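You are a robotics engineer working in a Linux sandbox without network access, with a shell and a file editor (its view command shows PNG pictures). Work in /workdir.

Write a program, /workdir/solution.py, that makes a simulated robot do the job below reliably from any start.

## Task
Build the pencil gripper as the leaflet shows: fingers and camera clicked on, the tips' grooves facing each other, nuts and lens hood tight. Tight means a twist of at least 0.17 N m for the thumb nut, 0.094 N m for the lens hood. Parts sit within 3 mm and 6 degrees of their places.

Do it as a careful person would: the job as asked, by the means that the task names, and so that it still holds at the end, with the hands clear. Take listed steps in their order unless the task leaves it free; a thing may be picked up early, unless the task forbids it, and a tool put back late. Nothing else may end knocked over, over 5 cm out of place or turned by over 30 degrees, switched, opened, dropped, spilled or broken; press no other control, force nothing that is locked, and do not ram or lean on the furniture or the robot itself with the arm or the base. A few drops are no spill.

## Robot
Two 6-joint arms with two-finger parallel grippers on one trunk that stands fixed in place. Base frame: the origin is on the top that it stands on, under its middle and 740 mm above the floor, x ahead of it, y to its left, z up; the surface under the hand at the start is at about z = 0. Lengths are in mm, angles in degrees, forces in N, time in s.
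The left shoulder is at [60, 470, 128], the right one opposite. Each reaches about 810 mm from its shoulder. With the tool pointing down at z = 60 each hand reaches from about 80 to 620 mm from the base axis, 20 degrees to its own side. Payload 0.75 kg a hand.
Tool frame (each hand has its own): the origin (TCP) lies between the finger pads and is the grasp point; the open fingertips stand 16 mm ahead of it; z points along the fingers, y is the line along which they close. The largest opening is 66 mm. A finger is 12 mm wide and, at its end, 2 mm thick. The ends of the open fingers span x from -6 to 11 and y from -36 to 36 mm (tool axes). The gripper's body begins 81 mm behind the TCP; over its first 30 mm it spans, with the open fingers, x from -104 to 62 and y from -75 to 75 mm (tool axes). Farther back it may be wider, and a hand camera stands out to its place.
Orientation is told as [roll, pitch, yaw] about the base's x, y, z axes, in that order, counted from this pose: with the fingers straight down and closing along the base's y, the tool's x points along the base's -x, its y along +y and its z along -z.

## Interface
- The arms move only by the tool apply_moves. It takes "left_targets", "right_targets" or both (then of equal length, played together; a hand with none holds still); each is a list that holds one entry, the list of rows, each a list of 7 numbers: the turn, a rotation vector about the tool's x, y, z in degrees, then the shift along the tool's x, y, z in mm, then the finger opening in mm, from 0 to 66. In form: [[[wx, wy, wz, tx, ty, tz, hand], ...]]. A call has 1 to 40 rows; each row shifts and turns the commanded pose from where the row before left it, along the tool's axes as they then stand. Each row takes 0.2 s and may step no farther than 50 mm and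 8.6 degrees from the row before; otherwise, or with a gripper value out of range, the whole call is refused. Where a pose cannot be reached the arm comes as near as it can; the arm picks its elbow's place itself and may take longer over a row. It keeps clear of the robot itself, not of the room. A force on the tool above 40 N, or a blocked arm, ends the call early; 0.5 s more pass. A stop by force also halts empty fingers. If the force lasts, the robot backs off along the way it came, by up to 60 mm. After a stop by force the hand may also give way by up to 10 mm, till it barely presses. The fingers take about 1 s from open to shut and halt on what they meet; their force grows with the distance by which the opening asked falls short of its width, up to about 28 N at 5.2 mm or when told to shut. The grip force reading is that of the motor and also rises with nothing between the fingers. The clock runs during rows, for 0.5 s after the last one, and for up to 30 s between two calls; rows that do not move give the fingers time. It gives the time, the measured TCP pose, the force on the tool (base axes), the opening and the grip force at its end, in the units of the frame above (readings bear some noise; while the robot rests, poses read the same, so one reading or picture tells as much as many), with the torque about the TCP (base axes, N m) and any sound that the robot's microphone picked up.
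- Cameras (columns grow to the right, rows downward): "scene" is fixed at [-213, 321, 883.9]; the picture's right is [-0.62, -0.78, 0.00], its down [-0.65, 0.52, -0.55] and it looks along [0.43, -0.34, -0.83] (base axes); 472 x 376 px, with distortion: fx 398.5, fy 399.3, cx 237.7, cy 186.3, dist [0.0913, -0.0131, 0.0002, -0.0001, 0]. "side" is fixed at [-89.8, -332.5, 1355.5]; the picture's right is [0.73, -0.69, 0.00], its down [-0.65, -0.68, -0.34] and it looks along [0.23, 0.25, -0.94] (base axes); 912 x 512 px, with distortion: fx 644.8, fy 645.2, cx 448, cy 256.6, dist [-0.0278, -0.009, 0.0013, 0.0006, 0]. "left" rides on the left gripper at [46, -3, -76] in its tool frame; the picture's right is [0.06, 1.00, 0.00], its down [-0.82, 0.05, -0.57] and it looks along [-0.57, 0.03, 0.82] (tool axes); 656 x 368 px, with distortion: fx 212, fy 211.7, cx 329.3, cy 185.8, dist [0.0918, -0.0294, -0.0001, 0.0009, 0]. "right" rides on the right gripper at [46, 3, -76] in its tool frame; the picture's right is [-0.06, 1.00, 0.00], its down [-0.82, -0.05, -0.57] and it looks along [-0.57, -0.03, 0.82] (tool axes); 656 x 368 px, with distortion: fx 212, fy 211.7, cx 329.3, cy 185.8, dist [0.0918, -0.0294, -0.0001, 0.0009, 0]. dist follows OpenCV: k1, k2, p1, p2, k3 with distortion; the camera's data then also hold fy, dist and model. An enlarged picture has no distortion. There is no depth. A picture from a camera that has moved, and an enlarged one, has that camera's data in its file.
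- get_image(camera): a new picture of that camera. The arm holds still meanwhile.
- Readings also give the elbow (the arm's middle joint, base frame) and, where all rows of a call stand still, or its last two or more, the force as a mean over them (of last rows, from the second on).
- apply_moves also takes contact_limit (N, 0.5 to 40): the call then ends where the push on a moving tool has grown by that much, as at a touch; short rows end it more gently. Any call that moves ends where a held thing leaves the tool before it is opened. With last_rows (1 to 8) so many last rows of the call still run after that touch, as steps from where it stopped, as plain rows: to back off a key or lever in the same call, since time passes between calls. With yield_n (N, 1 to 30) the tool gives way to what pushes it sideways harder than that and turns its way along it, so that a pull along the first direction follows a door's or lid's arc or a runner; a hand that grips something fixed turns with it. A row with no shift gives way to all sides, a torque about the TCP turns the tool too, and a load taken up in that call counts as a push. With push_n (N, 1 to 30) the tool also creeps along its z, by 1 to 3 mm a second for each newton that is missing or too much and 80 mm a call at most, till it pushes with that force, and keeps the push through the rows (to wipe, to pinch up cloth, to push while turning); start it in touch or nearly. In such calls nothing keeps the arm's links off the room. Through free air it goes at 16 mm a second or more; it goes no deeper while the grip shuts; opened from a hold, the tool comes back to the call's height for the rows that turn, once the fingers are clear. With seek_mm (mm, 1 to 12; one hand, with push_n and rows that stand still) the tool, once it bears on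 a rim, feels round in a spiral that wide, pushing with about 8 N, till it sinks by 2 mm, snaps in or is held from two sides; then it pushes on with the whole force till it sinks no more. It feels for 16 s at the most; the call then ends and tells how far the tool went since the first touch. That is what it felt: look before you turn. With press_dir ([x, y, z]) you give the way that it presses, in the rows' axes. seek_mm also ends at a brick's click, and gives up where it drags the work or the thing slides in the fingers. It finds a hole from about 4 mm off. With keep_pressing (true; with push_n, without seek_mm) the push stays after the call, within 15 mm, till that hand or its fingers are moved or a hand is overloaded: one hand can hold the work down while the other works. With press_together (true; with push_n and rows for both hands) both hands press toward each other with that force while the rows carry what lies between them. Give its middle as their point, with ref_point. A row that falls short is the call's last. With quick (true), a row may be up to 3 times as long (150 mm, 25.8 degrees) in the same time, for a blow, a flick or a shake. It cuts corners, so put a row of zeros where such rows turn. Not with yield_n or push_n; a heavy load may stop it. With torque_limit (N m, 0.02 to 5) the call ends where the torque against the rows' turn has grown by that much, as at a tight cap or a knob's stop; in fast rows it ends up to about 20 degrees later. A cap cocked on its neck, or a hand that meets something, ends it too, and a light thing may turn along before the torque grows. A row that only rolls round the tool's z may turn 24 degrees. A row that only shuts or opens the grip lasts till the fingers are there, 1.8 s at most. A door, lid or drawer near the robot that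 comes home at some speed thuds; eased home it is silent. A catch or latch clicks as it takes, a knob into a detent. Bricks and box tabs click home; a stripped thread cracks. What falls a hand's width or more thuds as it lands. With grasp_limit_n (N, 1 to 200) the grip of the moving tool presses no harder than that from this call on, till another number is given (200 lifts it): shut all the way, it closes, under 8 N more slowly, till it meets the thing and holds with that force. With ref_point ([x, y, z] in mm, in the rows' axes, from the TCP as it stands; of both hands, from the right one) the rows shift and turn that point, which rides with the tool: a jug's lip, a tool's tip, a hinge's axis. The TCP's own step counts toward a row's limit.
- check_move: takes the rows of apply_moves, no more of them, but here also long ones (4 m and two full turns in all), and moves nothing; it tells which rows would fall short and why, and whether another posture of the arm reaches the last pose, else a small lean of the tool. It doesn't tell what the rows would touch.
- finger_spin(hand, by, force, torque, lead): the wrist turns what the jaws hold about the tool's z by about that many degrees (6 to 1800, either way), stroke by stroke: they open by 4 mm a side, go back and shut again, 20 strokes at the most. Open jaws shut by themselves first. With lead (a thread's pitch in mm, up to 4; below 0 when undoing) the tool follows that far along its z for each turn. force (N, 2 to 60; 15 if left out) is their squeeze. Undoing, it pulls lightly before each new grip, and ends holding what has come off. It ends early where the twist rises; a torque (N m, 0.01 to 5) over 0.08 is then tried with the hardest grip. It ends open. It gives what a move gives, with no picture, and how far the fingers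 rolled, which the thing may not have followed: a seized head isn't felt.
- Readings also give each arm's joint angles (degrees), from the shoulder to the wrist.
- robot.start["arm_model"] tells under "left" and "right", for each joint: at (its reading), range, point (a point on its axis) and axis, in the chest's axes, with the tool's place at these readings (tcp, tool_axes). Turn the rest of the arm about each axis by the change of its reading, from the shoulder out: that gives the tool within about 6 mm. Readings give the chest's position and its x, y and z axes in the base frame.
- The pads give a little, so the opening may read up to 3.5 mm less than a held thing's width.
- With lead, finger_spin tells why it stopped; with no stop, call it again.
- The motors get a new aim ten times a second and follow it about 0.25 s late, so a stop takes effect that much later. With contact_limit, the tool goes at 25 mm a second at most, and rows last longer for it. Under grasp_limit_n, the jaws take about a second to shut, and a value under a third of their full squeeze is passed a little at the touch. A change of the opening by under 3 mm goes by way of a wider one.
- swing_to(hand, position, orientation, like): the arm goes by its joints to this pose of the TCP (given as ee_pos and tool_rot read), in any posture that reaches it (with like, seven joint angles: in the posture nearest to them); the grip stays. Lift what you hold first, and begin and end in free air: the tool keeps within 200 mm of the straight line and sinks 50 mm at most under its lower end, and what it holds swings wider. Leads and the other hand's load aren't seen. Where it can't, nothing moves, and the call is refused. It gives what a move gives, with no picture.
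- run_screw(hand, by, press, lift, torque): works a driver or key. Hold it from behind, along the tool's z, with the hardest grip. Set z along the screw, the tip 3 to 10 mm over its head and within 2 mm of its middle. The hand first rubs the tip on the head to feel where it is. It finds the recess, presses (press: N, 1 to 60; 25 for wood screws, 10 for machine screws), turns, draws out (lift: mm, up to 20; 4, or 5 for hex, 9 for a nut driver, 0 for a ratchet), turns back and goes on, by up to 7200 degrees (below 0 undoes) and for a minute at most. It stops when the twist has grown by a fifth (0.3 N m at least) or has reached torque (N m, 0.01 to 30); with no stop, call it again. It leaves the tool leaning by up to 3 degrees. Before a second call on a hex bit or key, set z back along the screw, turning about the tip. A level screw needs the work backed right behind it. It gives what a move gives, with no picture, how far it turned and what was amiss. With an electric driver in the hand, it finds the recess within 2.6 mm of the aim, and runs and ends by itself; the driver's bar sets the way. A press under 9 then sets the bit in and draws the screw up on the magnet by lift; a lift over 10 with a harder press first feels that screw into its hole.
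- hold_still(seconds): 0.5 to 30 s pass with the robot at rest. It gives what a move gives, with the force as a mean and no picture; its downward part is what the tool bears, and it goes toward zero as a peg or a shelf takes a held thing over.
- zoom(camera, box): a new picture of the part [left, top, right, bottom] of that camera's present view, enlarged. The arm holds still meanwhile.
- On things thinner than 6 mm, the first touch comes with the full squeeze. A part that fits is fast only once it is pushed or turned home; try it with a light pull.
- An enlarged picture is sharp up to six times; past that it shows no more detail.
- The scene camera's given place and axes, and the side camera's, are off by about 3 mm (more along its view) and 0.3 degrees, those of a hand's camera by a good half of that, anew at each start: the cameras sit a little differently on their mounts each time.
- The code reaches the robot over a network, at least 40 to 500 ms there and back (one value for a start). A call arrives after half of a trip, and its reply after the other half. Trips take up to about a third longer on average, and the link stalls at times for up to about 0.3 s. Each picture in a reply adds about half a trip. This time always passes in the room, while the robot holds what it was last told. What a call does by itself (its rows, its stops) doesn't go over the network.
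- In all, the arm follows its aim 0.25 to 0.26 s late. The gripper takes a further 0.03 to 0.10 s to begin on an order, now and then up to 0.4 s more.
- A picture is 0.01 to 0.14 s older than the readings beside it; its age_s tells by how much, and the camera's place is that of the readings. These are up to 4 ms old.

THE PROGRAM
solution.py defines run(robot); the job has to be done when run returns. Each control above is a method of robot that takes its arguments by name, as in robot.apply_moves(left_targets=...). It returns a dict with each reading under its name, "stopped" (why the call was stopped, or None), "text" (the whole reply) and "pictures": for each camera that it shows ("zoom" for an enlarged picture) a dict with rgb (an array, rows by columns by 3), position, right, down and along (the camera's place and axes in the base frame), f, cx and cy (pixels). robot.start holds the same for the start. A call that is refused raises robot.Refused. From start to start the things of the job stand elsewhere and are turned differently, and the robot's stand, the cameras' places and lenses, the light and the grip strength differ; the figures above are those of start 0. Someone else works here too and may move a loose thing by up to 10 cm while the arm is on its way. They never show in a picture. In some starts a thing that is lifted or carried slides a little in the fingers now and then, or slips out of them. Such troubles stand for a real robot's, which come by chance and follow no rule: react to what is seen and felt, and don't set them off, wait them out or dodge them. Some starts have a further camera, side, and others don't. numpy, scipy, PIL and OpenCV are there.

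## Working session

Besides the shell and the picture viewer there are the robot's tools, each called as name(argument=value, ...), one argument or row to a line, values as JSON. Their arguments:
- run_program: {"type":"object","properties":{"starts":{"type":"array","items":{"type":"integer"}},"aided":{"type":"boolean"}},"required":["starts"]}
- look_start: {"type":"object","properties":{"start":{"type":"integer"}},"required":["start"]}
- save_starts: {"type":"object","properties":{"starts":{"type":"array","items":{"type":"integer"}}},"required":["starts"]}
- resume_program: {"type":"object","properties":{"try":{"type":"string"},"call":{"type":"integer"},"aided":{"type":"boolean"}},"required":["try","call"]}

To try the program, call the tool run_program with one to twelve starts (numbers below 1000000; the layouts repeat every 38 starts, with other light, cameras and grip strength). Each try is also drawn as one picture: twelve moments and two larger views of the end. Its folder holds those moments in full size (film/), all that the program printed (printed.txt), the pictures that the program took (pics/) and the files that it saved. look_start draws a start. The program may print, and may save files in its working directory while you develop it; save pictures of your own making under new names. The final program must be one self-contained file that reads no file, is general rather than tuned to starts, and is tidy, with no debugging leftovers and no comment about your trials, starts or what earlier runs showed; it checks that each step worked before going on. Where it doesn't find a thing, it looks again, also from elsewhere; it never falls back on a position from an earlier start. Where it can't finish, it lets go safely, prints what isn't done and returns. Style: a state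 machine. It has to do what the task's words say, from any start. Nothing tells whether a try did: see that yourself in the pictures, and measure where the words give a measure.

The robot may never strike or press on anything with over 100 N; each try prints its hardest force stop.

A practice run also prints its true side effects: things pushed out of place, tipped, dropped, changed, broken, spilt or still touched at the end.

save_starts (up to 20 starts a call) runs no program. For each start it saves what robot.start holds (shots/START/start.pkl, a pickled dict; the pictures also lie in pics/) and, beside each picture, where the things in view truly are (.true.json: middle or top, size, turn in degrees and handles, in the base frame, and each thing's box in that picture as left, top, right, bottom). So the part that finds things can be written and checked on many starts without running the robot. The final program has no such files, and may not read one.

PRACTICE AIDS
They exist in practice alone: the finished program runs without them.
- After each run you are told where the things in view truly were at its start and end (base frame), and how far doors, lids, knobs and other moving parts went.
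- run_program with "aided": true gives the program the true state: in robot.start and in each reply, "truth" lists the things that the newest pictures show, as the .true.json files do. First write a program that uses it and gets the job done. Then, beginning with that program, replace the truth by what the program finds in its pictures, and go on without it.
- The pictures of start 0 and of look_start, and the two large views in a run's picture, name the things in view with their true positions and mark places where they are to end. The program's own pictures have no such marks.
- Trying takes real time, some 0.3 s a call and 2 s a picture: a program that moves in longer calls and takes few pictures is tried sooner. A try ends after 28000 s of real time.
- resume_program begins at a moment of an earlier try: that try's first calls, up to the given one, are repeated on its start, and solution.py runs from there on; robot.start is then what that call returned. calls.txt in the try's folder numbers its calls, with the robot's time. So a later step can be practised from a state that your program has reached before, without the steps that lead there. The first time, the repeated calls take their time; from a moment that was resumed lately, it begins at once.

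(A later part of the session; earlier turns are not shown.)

```bash
cd /workdir; ls; ls dev; wc -l dev/p_*.py dev/x_*.py
```

```text
dev
dev_023
dev_024
dev_025
dev_028
dev_031
pics
runs
shots
solution.py
start0
an_reach.py
an_reach2.py
anf.py
anf2.py
anlag.py
anq.py
anst.py
armfit.py
armfit2.py
ba.py
build.py
cstat.py
e3.py
ed.py
fake.py
fing.py
fixp.py
gba.pkl
gba.py
gba2.pkl
gba_old.pkl
init_fit.py
lagbias.py
layouts
ld.py
leaf_00.png
leaf_01.png
leaf_10.png
leaf_11.png
leaf_20.png
leaf_21.png
leaflet.png
lib0.py
loose.py
m.py
mdl.py
mkviews.py
mont.py
mont2.py
near.py
old_job.txt
ortho.py
ov.py
p_arm.py
p_find.py
p_frames.py
p_geom.py
p_job.py
p_parts.py
p_plan.py
p_sight.py
par_base.pkl
par_bearing.pkl
par_board.pkl
par_camera.pkl
par_cover.pkl
par_finger.pkl
par_guide.pkl
par_hood.pkl
par_jaw.pkl
par_motor.pkl
par_nut.pkl
par_pinion.pkl
par_post.pkl
par_ring.pkl
par_shell.pkl
par_tip.pkl
pixo.py
reachB.pkl
reinit.py
rel.pkl
replay.py
show.py
st.py
stitch.py
sv.py
tfind.py
tjob.py
tmiss.py
top.py
tplan.py
tr.py
u.py
views.pkl
vis.py
x_debug.py
x_drop.py
x_e1.py
x_e2.py
x_grip.py
x_grip2.py
x_ik.py
x_ik2.py
x_plan.py
x_reach.py
x_reach2.py
x_rec.py
x_steps.py
x_t1.py
x_t2.py
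   288 dev/p_arm.py
   267 dev/p_find.py
    66 dev/p_frames.py
   409 dev/p_geom.py
   728 dev/p_job.py
   188 dev/p_parts.py
   295 dev/p_plan.py
   280 dev/p_sight.py
   147 dev/x_debug.py
    18 dev/x_drop.py
    34 dev/x_e1.py
    27 dev/x_e2.py
    29 dev/x_grip.py
    14 dev/x_grip2.py
    28 dev/x_ik.py
    36 dev/x_ik2.py
    10 dev/x_plan.py
    26 dev/x_reach.py
    31 dev/x_reach2.py
    23 dev/x_rec.py
    28 dev/x_steps.py
    29 dev/x_t1.py
    21 dev/x_t2.py
  3022 total
```

```bash
cd /workdir/dev; cat p_job.py
```

```text
from p_plan import *

# ---------------------------------------------------------------- the job

PATIENCE, DOUBTS = 12, 3
ROWS, COLUMNS = (300, 420, 180, 540, 60), (-400, -230, -60, 60, 230, 400)
PITCH_RADIUS, PRESSES, TRUE_ENOUGH = 12.0, (5, 8, 11, 14, 17), 1.2
SEATED = spread([0.7, 0.7, 1.5], [1.0, 1.0, 1.5])
ASTRAY = [(SAME, spread([3, 3, 6], [5, 5, 10])), (SAME, spread([5, 5, 15], [12, 12, 10]))]


class Job:
    """The state machine. Each state is a method that returns the next one."""

    def __init__(self, robot):
        self.cell = Cell(robot)
        self.base, self.mounted, self.errand = None, {}, None
        self.begin_step()

    def run(self):
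        state = self.survey
        while state is not None:
            try:
                state = state()
            except (Trouble, self.cell.link.robot.Refused) as trouble:
                state = self.recover(trouble)

    # ---- what is known

    def begin_step(self):
        self.troubles, self.failures, self.shunned, self.refuted = 0, 0, [], []
        self.lost, self.last_seen, self.clicks = None, np.array([ROWS[0], 0.0]), self.cell.link.clicks
        self.fastened = self.on_thread = self.suspect = False

    def remaining(self):
        return [step for step in STEPS if step not in self.mounted]

    @property
    def step(self):
        return self.remaining()[0]

    def needed(self, kind):
        return 1 if kind is BASE else sum(step.kind is kind for step in self.remaining())

    def loose(self, kind):
        return [thing for thing in self.cell.lying() if thing.kind is kind]

    def lacking(self, kind):
        return len(self.loose(kind)) < self.needed(kind)

    def wanted(self):
        """The kind that has to be found before the job goes on, if any."""
        return next((kind for kind in (BASE, self.lost, self.step.kind) if kind and self.lacking(kind)), None)

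    def unsure(self):
        return [kind for kind in KINDS if sum(thing.score > SURE for thing in self.loose(kind)) < self.needed(kind)]

    def forget(self, part):
        self.lost, self.last_seen = part.kind, part.middle()[:2]
        self.refuted.append((part.kind, self.last_seen))
        self.cell.things.remove(part)
        part.held = False

    def was_refuted(self, kind, place):
        return sum(other is kind and norm(old - place[:2]) < 15 for other, old in self.refuted) >= DOUBTS

    def prune(self):
        """Keeps the best sightings of each kind, but no poor one that was refuted or lies on the leaflet.
        What lies far from the base is likely to belong to other work."""
        def credit(thing):
            distance = min((norm(thing.middle() - base.middle()) for base in self.loose(BASE)), default=0)
            return thing.score - max(0, distance - 460) / 300

        for kind in KINDS:
            things = sorted(self.loose(kind), key=credit, reverse=True)
            kept = [thing for thing in things if credit(thing) > SURE or credit(thing) > FOUND and (thing.propped or not (
                self.cell.ground.walled(thing.middle()) or self.was_refuted(kind, thing.middle())))]
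            self.cell.things = [thing for thing in self.cell.things if thing not in things or thing in kept[:self.needed(kind)]]

    def seat(self):
        """Where the part of this step belongs, going by how the parts that take it have come to sit."""
        step = self.step
        seat = step.seat
        if step.on is not None:
            mouth = at(*step.lead[:2], step.entry)
            found = self.mounted[STEPS[step.on]].local @ inv(STEPS[step.on].seat) @ seat @ mouth
            seat = at(*found[:2, 3], seat[2, 3] + step.entry, yaw_of(seat if step.kind is PINION else found)) @ inv(mouth)
        if step.kind is JAW:
            pinion = next(part for part in self.mounted.values() if part.kind is PINION).local
            seat = seat @ at(x=(inv(seat) @ pinion)[0, 3] - PITCH_RADIUS * wrap(yaw_of(pinion), 30) * DEG)
        return self.base.pose() @ seat

    def place(self):
        """Where the errand's part is to end."""
        return (self.seat() if self.errand.spot is None else self.errand.spot) @ self.errand.put.turn

    def target(self, height):
        """The tool's pose that has the held part this high over its place."""
        return raised(self.place(), height) @ inv(self.errand.part.local)

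    def height(self):
        lead = self.step.lead
        return carry(self.errand.part.pose(), lead)[2] - carry(self.place(), lead)[2]

    def plan(self, parts, hold=None):
        """Makes the best errand for one of the parts the present one: to its seat if it is its turn, else out of the way."""
        options = []
        for risk, unknown in enumerate(UNKNOWN_HEIGHTS):
            for part in parts:
                planner = Planner(self.cell, self.shunned, unknown, part, hold)
                errand = planner.to_seat(self.step, self.seat(), 10 * self.suspect) if part.kind is self.step.kind else planner.out_of_the_way()
                options += [(errand.cost - 20 * part.propped + 5 * risk, errand)] if errand else []
            if any(errand.cost < DEAR for _, errand in options):
                break
        if options:
            self.errand = min(options, key=lambda option: option[0])[1]
        return bool(options)

    def neighbours(self, parts):
        """The loose parts that may be in the fingers' way to these, the nearest first."""
        points = np.concatenate([carry(part.pose(), lattice(part.kind.low, part.kind.high, 8)) for part in parts])
        gaps = {thing: cdist(thing.corners()[:, :2], points[:, :2]).min()
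                for thing in self.cell.lying() if thing not in parts and thing is not self.base and not thing.resting}
        return sorted((thing for thing in gaps if gaps[thing] < 45), key=gaps.get)

    # ---- getting about

    def loads(self, arm):
        return [thing for thing in self.cell.things if thing.held and thing.parent is arm.tool]

    def travel(self, arm, T, opening=None, room=0.0):
        """Takes the hand through free air to the pose, or as near as the arm's length allows. What it holds is carried low."""
        goal = joints_near(arm, T)
        if goal is None:
            raise Trouble('a pose is out of reach')
        points, gap, slope = [hand_points(arm.width), hand_points(arm.width if opening is None else opening)], 18, 0.2
        for load in self.loads(arm):
            points.append(carry(load.local, lattice(load.kind.low, load.kind.high, 8)))
            gap, slope = 14 + 0.12 * load.kind.radius, 0.8
        legs = route(arm, goal, terrain_of(self.cell), np.concatenate(points), gap + room, slope)
        if not (arm.glide(legs, 28, opening=opening, rest=2) if legs else arm.play([], opening, rest=3)):
            raise Trouble('a move was stopped')
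        arm.resync()

    def rise(self, arm, height):
        if not arm.glide([[arm.joints] + upright_leg(arm, arm.pose(), height)], 8):
            raise Trouble('the way up was stopped')

    def park(self, *arms):
        for arm in arms:
            home = at(380, -440 * arm.sign, 285) @ DOWN
            if norm(arm.pose()[:3, 3] - home[:3, 3]) > 30:
                self.travel(arm, home)

    def clear_for(self, arm):
        self.park(*(other for other in self.cell.arms if other is not arm))

    def watch(self, arm, spot, distance, **how):
        """Brings the arm's camera over the spot, if it can."""
        T = viewpoint(arm, np.array(spot), distance, terrain_of(self.cell), **how)
        if T is not None:
            self.clear_for(arm)
            self.travel(arm, T, None if self.loads(arm) else WIDEST)
        return T is not None

    def nearest_arm(self, spot):
        return self.cell.arms[int(spot[1] < 0)]

    # ---- finding the parts

    def survey(self):
        """Both hands pass over their sides of the table."""
        cell, views = self.cell, []
        for arm in cell.arms:
            arm.eye.see_fingers()
            self.travel(arm, raised(arm.pose(), max(0, 285 - arm.pose()[2, 3])))
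        for arm in cell.arms:
            for x in ROWS:
                if self.watch(arm, (x, -230 * arm.sign, 0), 380, lowest=275):
                    views.append((arm, arm.joints, arm.eye.panorama()))
                    see_again(arm.eye, views[-1][2])
                    scan(arm.eye, views[-1][2], self.unsure())
        self.prune()
        for arm, joints, picture in views:
            cell.ground.mark(arm.eye, picture, arm.pose_at(joints) @ arm.camera.local @ picture.turn)
        self.prune()
        return self.choose

    def search(self):
        """Looks for what is needed next, however it lies: where it was last seen, on the base, and then all over the table."""
        kind, (x, y) = self.wanted(), self.last_seen
        spots = [(x, y), *(base.middle()[:2] for base in self.loose(BASE)), (x - 110, y), (x + 110, y)]
        spots += sorted(itertools.product((0, *ROWS, 620), COLUMNS), key=lambda spot: norm((spot - self.last_seen) * (1, 0.4)))
        for x, y in spots:
            arm = self.nearest_arm((x, y))
            if self.watch(arm, (x, -arm.sign * np.clip(abs(y), 60, 400), 0), 380, lowest=275):
                picture = arm.eye.panorama()
                moved = [thing for thing in see_again(arm.eye, picture) if thing is not self.base]
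                for thing in moved:
                    thing.score = min(thing.score, CLEAR)
                tipped = [kind, *(thing.kind for thing in moved)]
                scan(arm.eye, picture, [each for each in KINDS if each in tipped or self.lacking(each)], tipped)
                self.prune()
                camera = arm.eye.place(picture)
                self.cell.ground.mark(arm.eye, picture, camera)
                if self.base and kind in self.unsure():
                    self.look_closer(arm, picture, kind)
                    self.cell.ground.mark(arm.eye, picture, camera)
                if not self.lacking(kind):
                    return self.choose
        self.troubles, self.refuted, self.lost = self.troubles + PATIENCE // 2, [], None
        raise Trouble(f'the {kind.name} was not found')

    def look_closer(self, arm, picture, kind):
        """Studies the doubtful sightings of the part, and the places where it may be lying on other things."""
        doubtful = [thing for thing in self.loose(kind) if thing.score <= SURE and arm.eye.in_view(picture, thing) > 0]
        self.cell.things = [thing for thing in self.cell.things if thing not in doubtful]
        terrain = terrain_of(self.cell, unknown=0)
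        guesses = [(thing.score, thing.pose()) for thing in doubtful]
        guesses += [(each.score, each.T) for each in propped_guesses(arm.eye, picture, kind, terrain)]
        for _, T in sorted(guesses, key=lambda guess: -guess[0]):
            middle = carry(T, kind.centre)
            if (kind in self.unsure() and norm(middle - self.base.middle()) < 520 and not self.was_refuted(kind, middle)
                    and self.watch(arm, middle, 210) and not study(arm.eye, kind, T, terrain)):
                self.refuted += [(kind, middle[:2])] * DOUBTS
        self.prune()

    def calibrate(self):
        """Each hand looks at the base from two sides, which shows how its arm's readings err."""
        base = self.loose(BASE)[0]
        guesses = [(at(yaw=180), on_table(base.pose(), 5, 3))]
        for arm in self.cell.arms[::-1]:
            for yaw, distance in ((0, 240), (90 * arm.sign, 200)):
                if self.watch(arm, carry(base.pose(), (0, 0, 40)), distance, yaw=yaw):
                    picture = arm.eye.aim(base.corners(), 20)
                    if not arm.eye.see(picture, base, fit=arm.eye.refit(picture, base, guesses)):
                        self.forget(base)
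                        raise Trouble('the base is not where it seemed to be')
        self.base = base
        return self.choose

    # ---- taking a part

    def choose(self):
        self.errand = None
        if self.troubles > PATIENCE:
            return self.finish
        if not self.remaining():
            return self.true_up
        if self.base is None and not self.lacking(BASE):
            return self.calibrate
        if self.wanted():
            return self.search
        if self.suspect:
            return self.inspect
        parts = self.loose(self.step.kind)
        if self.plan(parts) and self.errand.cost < 1.5 * DEAR or any(self.plan([thing]) for thing in self.neighbours(parts)) or self.errand:
            return self.approach
        for part in parts:
            self.forget(part)
        self.troubles += 2
        raise Trouble(f'no way was found to take the {self.step.kind.name} to its seat')

    def approach(self):
        """Looks at the part from close by, till the hand is over the place where it is best taken."""
        for _ in range(6):
            arm, part, aim = self.errand.arm, self.errand.part, self.errand.grasp_pose()
            self.clear_for(arm)
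            self.shunned.append((arm, aim))
            self.travel(arm, raised(aim, 45), WIDEST)
            self.shunned.pop()
            if not confirm(arm.eye, part):
                self.forget(part)
                raise Trouble(f'the {part.kind.name} is not where it was')
            if not self.plan([part]):
                break
            if self.errand.arm is arm and nearness(aim, self.errand.grasp_pose()) > 0.4:
                if arm.reaches(self.errand.grasp_pose(), self.errand.take.opening):
                    return self.grasp
                self.shunned += [(arm, self.errand.grasp_pose())] * 2
                self.plan([part])
        self.shunned.append((arm, aim))
        raise Trouble(f'the hand does not get to the {part.kind.name}')

    def grasp(self):
        errand = self.errand
        arm, part, tool = errand.arm, errand.part, errand.grasp_pose()
        along_pads = unit(np.cross(tool[:3, 1], np.cross((0, 0, 1), tool[:3, 1])))
        down = upright_leg(arm, pose(-5 * along_pads) @ tool, 45, along_pads)[::-1]
        if not (arm.glide([[arm.joints, down[0]]], 8, opening=errand.take.opening, rest=3) and arm.glide([down], 8)):
            raise Trouble(f'the way down to the {part.kind.name} was stopped')
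        arm.settle(tool, carry(tool, (0, 0, 16)), (1.0, 1.0, 1.2, 2, 2, 2), tries=6)
        arm.grip(0)
        if not self.grip_fits():
            self.shunned.append((arm, tool))
            raise Trouble(f'the grip on the {part.kind.name} is not as wide as it should be')
        self.cell.take_up(part, arm, errand.take.turn, errand.hold.tool)
        if part.propped and part.kind is self.step.kind and self.has_entered():
            return self.insert
        self.rise(arm, 22)
        return self.review

    def has_entered(self):
        """Whether the held part is already on its way into its seat, and at the first try; if so the errand ends there."""
        step, errand = self.step, self.errand
        turn = min(step.kind.turns, key=lambda turn: norm(twist_between(self.seat() @ turn, errand.part.pose())[3:]))
< truncated lines 307-414 >
...              return self.rethink
        arm.dip(self.height() - step.entry + 3)
        if self.height() > step.entry - 1:
            arm.dip(3)
        return self.insert

    def lower(self, height):
        self.errand.arm.move(self.target(height), 4, rest=3, free=False)

    def insert(self):
        """Lowers the part till it bears; where it catches on the way, it is wiggled."""
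        step, stalls = self.step, 0
        while self.height() > step.bears + (2.5 if stalls else 1.2):
            before = self.height()
            self.lower(max(before - 8, step.bears - 4 - 2 * stalls))
            if before - self.height() < 0.4:
                stalls += 1
                if stalls > 3:
                    raise Trouble(f'the {step.kind.name} does not go in')
                self.wiggle(1.0 + stalls)
        return self.press

    def wiggle(self, radius):
        """Circles the command while the part bears lightly on what stops it."""
        arm, centre = self.errand.arm, self.target(self.height() - 3)
        angles = np.linspace(0, 4 * np.pi, 17)
        path = [arm.joints_for(pose(radius * np.sin(t / 4) * np.array([np.cos(t), np.sin(t), 0])) @ centre) for t in angles]
        arm.follow([q for q in path if q is not None] or [arm.joints], rest=3, free=False)

    def caught(self):
        """Whether the part's catch, or that of the part under it, has been heard to take, and not to let go since."""
        step = self.step
        return self.cell.link.clicks >= self.clicks + step.clicks or not (step.clicks or step.on and STEPS[step.on].clicks)

    def press(self):
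        """Presses the part home, and one that clicks harder and harder till it does."""
        step = self.step
        for depth in PRESSES:
            self.lower(self.height() - depth)
            self.fastened = step.clicks and self.caught()
            if self.height() < -3.2 and not self.fastened:
                raise Trouble(f'the {step.kind.name} has gone down beside its seat')
            if self.caught():
                return self.start_thread if step.kind.threaded else self.centre if step.kind in SLIDING else self.release
        raise Trouble(f'the {step.kind.name} does not click')

    def centre(self):
        """Pressing may have moved the jaws along their guide; the held part leads them back to the middle."""
        arm, part = self.errand.arm, self.errand.part
        start = (inv(self.base.pose()) @ part.pose())[0, 3]
        goal = about(self.base.pose(), at(x=self.step.seat[0, 3] - start, z=-1.5)) @ arm.pose()
        arm.settle(goal, part.middle(), (0.9, 0.9, 2.5, 2, 2, 2), tries=5, free=False)
        for step, other in self.mounted.items():
            if step.free.any():
                other.put(self.base, step.seat, SEATED + step.free)
        return self.release if self.caught() else self.secure

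    def secure(self):
        """Presses the held part till a catch that was heard to let go has taken again."""
        arm = self.errand.arm
        for depth in PRESSES:
            if not self.caught():
                arm.move(raised(arm.pose(), -depth), 4, rest=3, free=False)
        return self.release

    def screwing_pose(self):
        """The tool on the thread's axis, turned as it is now."""
        arm = self.errand.arm
        return at(*self.seat()[:3, 3], yaw_of(arm.pose() @ DOWN)) @ at(z=self.step.kind.grips[0][2] + 12) @ DOWN

    def roll_range(self):
        """From where to where the last joint may turn with the open fingers clear, in the sense that tightens."""
        arm, terrain, tool = self.errand.arm, terrain_of(self.cell), self.screwing_pose()
        here, points = arm.joints[5], hand_points(self.errand.hold.width + 8)
        for margin in (4, 1):
            ends = []
            for way in (-arm.sign, arm.sign):
                angle = here
                while abs(angle + 5 * way) < 160 and terrain.clearance(carry(tool @ at(yaw=arm.sign * (angle + 5 * way - here)), points), margin) > -1:
                    angle += 5 * way
                ends.append(angle)
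            if abs(ends[1] - ends[0]) >= 45:
                break
        return ends

    def regrip(self, angle):
        """Opens, turns back to this angle, makes up for any drift of the hand, and shuts again."""
        arm, width = self.errand.arm, self.errand.hold.width
        arm.bear(False)
        arm.play([], width + 8, rest=3)
        arm.roll(angle, 22)
        goal = self.screwing_pose()
        if arm.settle(goal, carry(goal, (0, 0, 12)), (1.1, 1.1, 2.0, 2, 2, 10), tries=5):
            arm.grip(width + 8)
        if (abs(arm.miss(goal, carry(goal, (0, 0, 12)))[:3]) > (3, 3, 6)).any():
            raise Trouble(f'the hand does not come to rest round the {self.step.kind.name}')
        arm.play([], 0, rest=3)
        if arm.width < width - 4.5:
            raise Trouble(f'the fingers missed the {self.step.kind.name}')
        arm.bear(True)

    def start_thread(self):
        arm = self.errand.arm
        self.strokes, self.idle_twists, self.turned = self.roll_range(), [], 0.0
        arm.dip(2)
        arm.roll(self.strokes[1], 10, torque_limit=0.08)
        if not self.holding():
            raise Trouble(f'the {self.step.kind.name} has left the hand')
        arm.grip(self.errand.hold.width + 8)
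        self.leave_in_seat()
        self.on_thread = True
        return self.run_down

    def run_down(self):
        """Turns the part stroke by stroke till the twist rises."""
        arm, (first, last) = self.errand.arm, self.strokes
        while self.turned < 12 * 360:
            self.regrip(first)
            self.turned += max(abs(last - first), 20)
            if not arm.roll(last, 10, torque_limit=0.08):
                return self.tighten
            self.idle_twists.append(arm.twist)
        self.on_thread = False
        raise Trouble(f'the {self.step.kind.name} does not come tight')

    def tighten(self):
        """Turns on in small steps till the twist is well over what is asked, or as high as the fingers can give."""
        arm, (first, last), tight = self.errand.arm, self.strokes, self.step.kind.tight
        friction, stroke = np.clip(np.median(self.idle_twists or [0.05]), 0, 0.15), min(75, abs(last - first))
        for _ in range(4):
            self.regrip(first)
            twists = [0.0, 0.0]
            for angle in np.linspace(first, first + arm.sign * stroke, int(stroke / 3) + 2)[1:]:
                arm.roll(angle, 4)
                twists.append(arm.twist - friction)
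                self.fastened = np.mean(twists[-3:]) > 1.2 * tight + 0.035
                if self.fastened:
                    return self.secure
            if np.mean(twists[-5:]) < 0.4 * tight:
                return self.run_down
        self.fastened = np.mean(twists[-5:]) > tight
        if not self.fastened:
            raise Trouble(f'the fingers slip on the {self.step.kind.name}')
        return self.secure

    def leave_in_seat(self):
        self.errand.part.put_down(self.base, inv(self.base.pose()) @ self.seat(), SEATED + self.step.free)

    def release(self):
        """Eases the push and lets go without a pull."""
        self.errand.arm.dip(0)
        self.errand.arm.play([], self.errand.put.opening, rest=3)
        self.leave_in_seat()
        self.rise(self.errand.arm, 45)
        return self.verify

    # ---- checking it

    def examine(self, arm, step, part, yaws):
        """Looks at a part on the base, from here (None) or with the hand turned so, till it shows in its seat.
        Tells whether it does; None if it doesn't show at all."""
        expected, astray = part.local if self.sits(step, part) else step.seat, None
        for yaw in yaws:
            part.put(self.base, expected, SEATED + step.free)
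            if yaw is None or self.watch(arm, part.middle(), 190, yaw=yaw, oblique=20):
                picture = arm.eye.aim(part.corners(), 20)
                arm.eye.see(picture, self.base, 0.5)
                fit = arm.eye.refit(picture, part, [], ASTRAY)
                proved = proof(picture, part.shape().placed(fit.T), arm.eye.screen(picture, [part])) > PROVED
                if proved and arm.eye.see(picture, part, 0.5, fit) and part.local[2, 3] > step.seat[2, 3] - 4:
                    if self.sits(step, part):
                        self.bed_down(step, part)
                        return True
                    astray = part.local
        part.put(self.base, *((expected, SEATED + step.free) if astray is None else (astray, spread(2, 3))))
        return None if astray is None else False

    def sits(self, step, part):
        return (abs(twist_between(step.seat, part.local)) < step.slack * (1 + 0.05 * self.troubles)).all()

    def unseat(self, part, shown):
        """Makes a loose part of one that is not fast in its seat."""
        if shown is None:
            self.forget(part)
        else:
            part.put_down(None, part.pose(), spread(2, 3), propped=True)
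            part.score = SURE

    def verify(self):
        arm, part, step = self.errand.arm, self.errand.part, self.step
        self.travel(arm, arm.pose(), WIDEST)
        seated = self.examine(arm, step, part, (None, 0, 70 * arm.sign))
        self.fastened = self.fastened and self.caught()
        if self.fastened or seated and not step.fastens and self.caught():
            self.mounted[step] = part
            self.begin_step()
            return self.choose
        if self.on_thread and seated is not None and self.troubles <= PATIENCE:
            self.troubles += 1
            return self.return_to_thread
        self.on_thread = False
        self.unseat(part, seated)
        self.errand = None
        raise Trouble(f'the {step.kind.name} is not fast in its seat')

    def bed_down(self, step, part):
        """A part in its seat lies at the seat's height, and a plate lies level."""
        level = at(*part.local[:2, 3], step.seat[2, 3], yaw_of(part.local))
        sureness = np.diag(np.r_[0, 0, 1 / 0.25, np.ones(2) * (step.kind in PLATES) / (0.2 * DEG), 0] ** 2)
        self.cell.estimate.learn(self.base, part, level, sureness, np.zeros(6), 0)

    def inspect(self):
        """After a part would not go in, looks whether what lies open to view of the loosely mounted parts still sits right."""
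        self.suspect, terrain = False, terrain_of(self.cell)
        for step, part in list(self.mounted.items())[::-1]:
            if not step.fastens and (terrain.gaps(part.corners(), 1) > -1.5).mean() > 0.25:
                arm = self.nearest_arm(part.middle())
                if self.examine(arm, step, part, (0, 70 * arm.sign)) is False:
                    del self.mounted[step]
                    self.unseat(part, False)
                    break
        return self.choose

    def true_up(self):
        """Looks at the tips last of all, since mounting them may have left the jaws off their places along the guide."""
        for step in (step for step in STEPS if step.kind is TIP):
            part, arm = self.mounted[step], self.nearest_arm(self.mounted[step].middle())
            seated = self.examine(arm, step, part, (0, 70 * arm.sign, -40 * arm.sign))
            if not seated:
                del self.mounted[step]
                self.unseat(part, seated)
                raise Trouble('a tip has left its seat')
            off = part.local[0, 3] - step.seat[0, 3]
            if abs(off) > TRUE_ENOUGH:
                self.troubles += 3
                self.pinch(arm, at(part.local[0, 3] - np.clip(off, -2.5, 2.5), 0, step.seat[2, 3]))
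                return self.choose
        return self.finish

    def pinch(self, arm, seat):
        """Closes the fingers to a tip's width round this place on the base, which leads the tip there."""
        tool = self.base.pose() @ seat @ at(z=35, yaw=90) @ DOWN @ at(x=-3)
        self.travel(arm, raised(tool, 25), 25)
        for goal in (raised(tool, 14), tool):
            arm.move(goal, 4)
            arm.settle(goal, carry(goal, (0, 0, 16)), (0.6, 0.6, 1.5, 2, 2, 2), tries=6)
        for opening in (14, 25):
            arm.play([], opening, rest=3)
        self.rise(arm, 45)

    # ---- trouble and the end

    def recover(self, trouble):
        print(trouble)
        self.troubles += 1
        if self.troubles > PATIENCE + 4:
            return self.let_go
        return self.choose if self.errand is None else self.back_off

    def back_off(self):
        """Lifts the hand clear. With the part still in it, it tries again, or by way of the table; else the part is looked for."""
        errand = self.errand
        arm, part = errand.arm, errand.part
        at_seat = errand.spot is None and errand.put is not None and self.near_base(part)
        if part.held and not self.fastened and self.holding():
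            self.failures += 1
            self.rise(arm, np.clip(self.step.hover - self.height(), 10, 90) if at_seat else 15)
            if self.troubles > PATIENCE or self.failures % 4 == 0 or not self.grip_fits():
                return self.lay_aside
            if self.failures % 4 == 3 and at_seat:
                self.suspect = True
                self.shunned.append((arm, self.target(0)))
                return self.rethink
            return self.review
        if part.held and at_seat:
            self.suspect = not self.fastened
            self.leave_in_seat()
        elif part.parent is not self.base and part in self.cell.things:
            self.forget(part)
        arm.grip(max(arm.opening or arm.width + 6, errand.hold.width + 5))
        self.rise(arm, 45)
        return self.verify if part.parent is self.base and part in self.cell.things and self.troubles <= PATIENCE else self.choose

    def near_base(self, part):
        return norm((part.middle() - self.base.middle())[:2]) < 100

    def return_to_thread(self):
        """Brings the open hand down round the part on its thread again."""
        arm = self.errand.arm
        tool = self.seat() @ self.errand.put.turn @ self.errand.hold.tool
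        self.travel(arm, raised(tool, 45), self.errand.hold.width + 8)
        arm.move(self.screwing_pose(), 5)
        return self.run_down

    def finish(self):
        self.park(*self.cell.arms)
        return self.report

    def let_go(self):
        """The last resort: opens the hands and draws them up, as far as the robot will."""
        for arm in self.cell.arms:
            with contextlib.suppress(Trouble, self.cell.link.robot.Refused):
                arm.grip(arm.width + 12)
                self.rise(arm, 60)
        return self.report

    def report(self):
        left = [step.kind.name for step in self.remaining()]
        if self.cell.link.clicks < sum(step.clicks for step in self.mounted):
            left.append('a part that was heard to come out of its catch')
        print('not mounted: ' + ', '.join(left) if left else 'the gripper is built')


def run(robot):
    Job(robot).run()
```

```bash
cd /workdir/dev; sed -n 300,420p p_job.py
```

```text
        self.rise(arm, 22)
        return self.review

    def has_entered(self):
        """Whether the held part is already on its way into its seat, and at the first try; if so the errand ends there."""
        step, errand = self.step, self.errand
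        turn = min(step.kind.turns, key=lambda turn: norm(twist_between(self.seat() @ turn, errand.part.pose())[3:]))
        off = twist_between(self.seat() @ turn, errand.part.pose())
        if step.kind.threaded or self.failures or norm(off[:2]) > 4 or off[2] > step.entry - 3 or norm(off[3:]) > 15 * DEG:
            return False
        errand.spot, errand.put = None, Stance(0, turn, errand.take.opening)
        return True

    def holding(self):
        self.errand.arm.grip(0)
        return self.errand.arm.width > 1.5

    def grip_fits(self):
        """Whether the fingers are as far apart as the hold asks; the pads give a little."""
        return -4.5 < self.errand.arm.width - self.errand.hold.width < 1.5

    def sight(self, margin, swings=()):
        """Looks at the held part, which may have slid down between the pads, or swung by one of these angles."""
        eye, part = self.errand.arm.eye, self.errand.part
        picture, loose = eye.aim(part.corners(), margin), in_hand(part, 4, 10)
        part.loosen(in_hand(part, 0.15, 0.4) + loose * eye.has_sunk(picture, part))
        wild = [(pose(-10 * part.pose()[2, :3]), loose)]
        wild += [(about(inv(part.local) @ PADS, pitched(angle)), in_hand(part, 8, 25)) for angle in swings]
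        if not eye.see(picture, part, fit=eye.refit(picture, part, [(SAME, loose)], wild, 1.3)):
            raise Trouble(f'the {part.kind.name} is not seen in the hand')
        return picture

    def sight_seat(self, margin):
        """Looks at the held part and at what takes it."""
        eye, picture = self.errand.arm.eye, self.sight(margin)
        steps = [step for step in STEPS if step in self.mounted and step.kind in PLATES][-1:]
        steps += [step for index, step in enumerate(STEPS) if index == self.step.on or self.step.kind is JAW and step.kind is PINION]
        for thing in (self.base, *(self.mounted[step] for step in dict.fromkeys(steps))):
            eye.see(picture, thing, 0.5)

    def has_slid(self):
        slid = twist_between(self.errand.hold.tool, inv(self.errand.part.local))
        return norm(slid[:3]) > 3 or norm(slid[3:]) > 4 * DEG

    def review(self):
        self.sight(15, (0, 60, -60, 120, -120, 180))
        return self.rethink if self.has_slid() else self.carry

    def rethink(self):
        """Plans anew with the part as it now sits in the hand."""
        part = self.errand.part
        return self.carry if self.plan([part], Hold(inv(part.local), self.errand.hold.width, 0)) else self.lay_aside

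    def carry(self):
        """Brings the part over its place. It hides a tenon under it, so one that can slide is looked at from afar first."""
        errand, step = self.errand, self.step
        if errand.put is None:
            return self.lay_aside
        if errand.spot is not None:
            self.travel(errand.arm, self.target(20))
            self.sight(15)
            return self.rethink if self.has_slid() else self.set_down
        for other, part in self.mounted.items():
            part.loosen(other.free)
        if step.kind in SLIDING and STEPS[step.on].kind in SLIDING:
            yaw = yaw_of(self.target(0) @ DOWN)
            self.examine(errand.arm, STEPS[step.on], self.mounted[STEPS[step.on]], (yaw, 0, 70 * errand.arm.sign))
        self.travel(errand.arm, self.target(step.hover))
        self.sight_seat(45)
        return self.rethink if self.has_slid() else self.align

    def set_down(self):
        errand = self.errand
        arm, part = errand.arm, errand.part
        if not (arm.move(self.target(3), 6) and arm.move(self.target(-2), 3, rest=3, free=False)):
            raise Trouble('the way down to the table was stopped')
        shift = part.middle() - carry(self.place(), part.kind.centre)
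        arm.grip(errand.put.opening)
        part.put_down(None, at(*shift[:2]) @ self.place(), on_table(self.place(), 1.5, 3))
        self.rise(arm, 45)
        return self.choose

    def lay_aside(self):
        """Lowers a part whose pose in the hand is unknown or of no use onto a free place, leaning so that it
        rather comes to lie upright, and lets it lie as it will."""
        arm, part, terrain = self.errand.arm, self.errand.part, terrain_of(self.cell)
        roll = max((0, 35, -35), key=lambda roll: (DOWN[:3, :3] @ rot((roll * DEG, 0, 0)) @ part.local[:3, 2])[2] - abs(roll) / 90)
        tool = DOWN @ pose(turn=rot((roll * DEG, 0, 0)))
        depth = -min(carry(tool @ part.local, part.kind.shape.corners())[:, 2].min() + 2, carry(tool, hand_points(WIDEST))[:, 2].min() - 3)
        for place in free_places(terrain, part.kind.radius + 25):
            low = at(*place, depth) @ tool
            if strain(arm, low) < 1 and terrain.clearance(carry(low, hand_points(WIDEST)), 12) > 0:
                self.travel(arm, raised(low, part.kind.radius + 15), room=part.kind.radius)
                arm.move(low, 4, free=False, contact_limit=9)
                break
        arm.grip(arm.width + 16)
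        self.forget(part)
        self.refuted = []
        self.rise(arm, 45)
        return self.choose

    # ---- mounting it

    def align(self):
        arm, step = self.errand.arm, self.step
        tolerance = (step.play, step.play, 2.5, 1.0, 1.0, 0.45 if step.kind.radius > 30 else 1.0)
        if not arm.move(self.target(step.entry + 6), 5):
            raise Trouble('a move was stopped')
        for attempt in range(4):
            goal = self.target(step.entry - 0.5)
            if not arm.settle(goal, carry(goal @ self.errand.part.local, step.lead), tolerance, 5.5) and attempt:
                break
            self.sight_seat(12)
            if self.has_slid():
                return self.rethink
        arm.dip(self.height() - step.entry + 3)
        if self.height() > step.entry - 1:
            arm.dip(3)
        return self.insert

    def lower(self, height):
```

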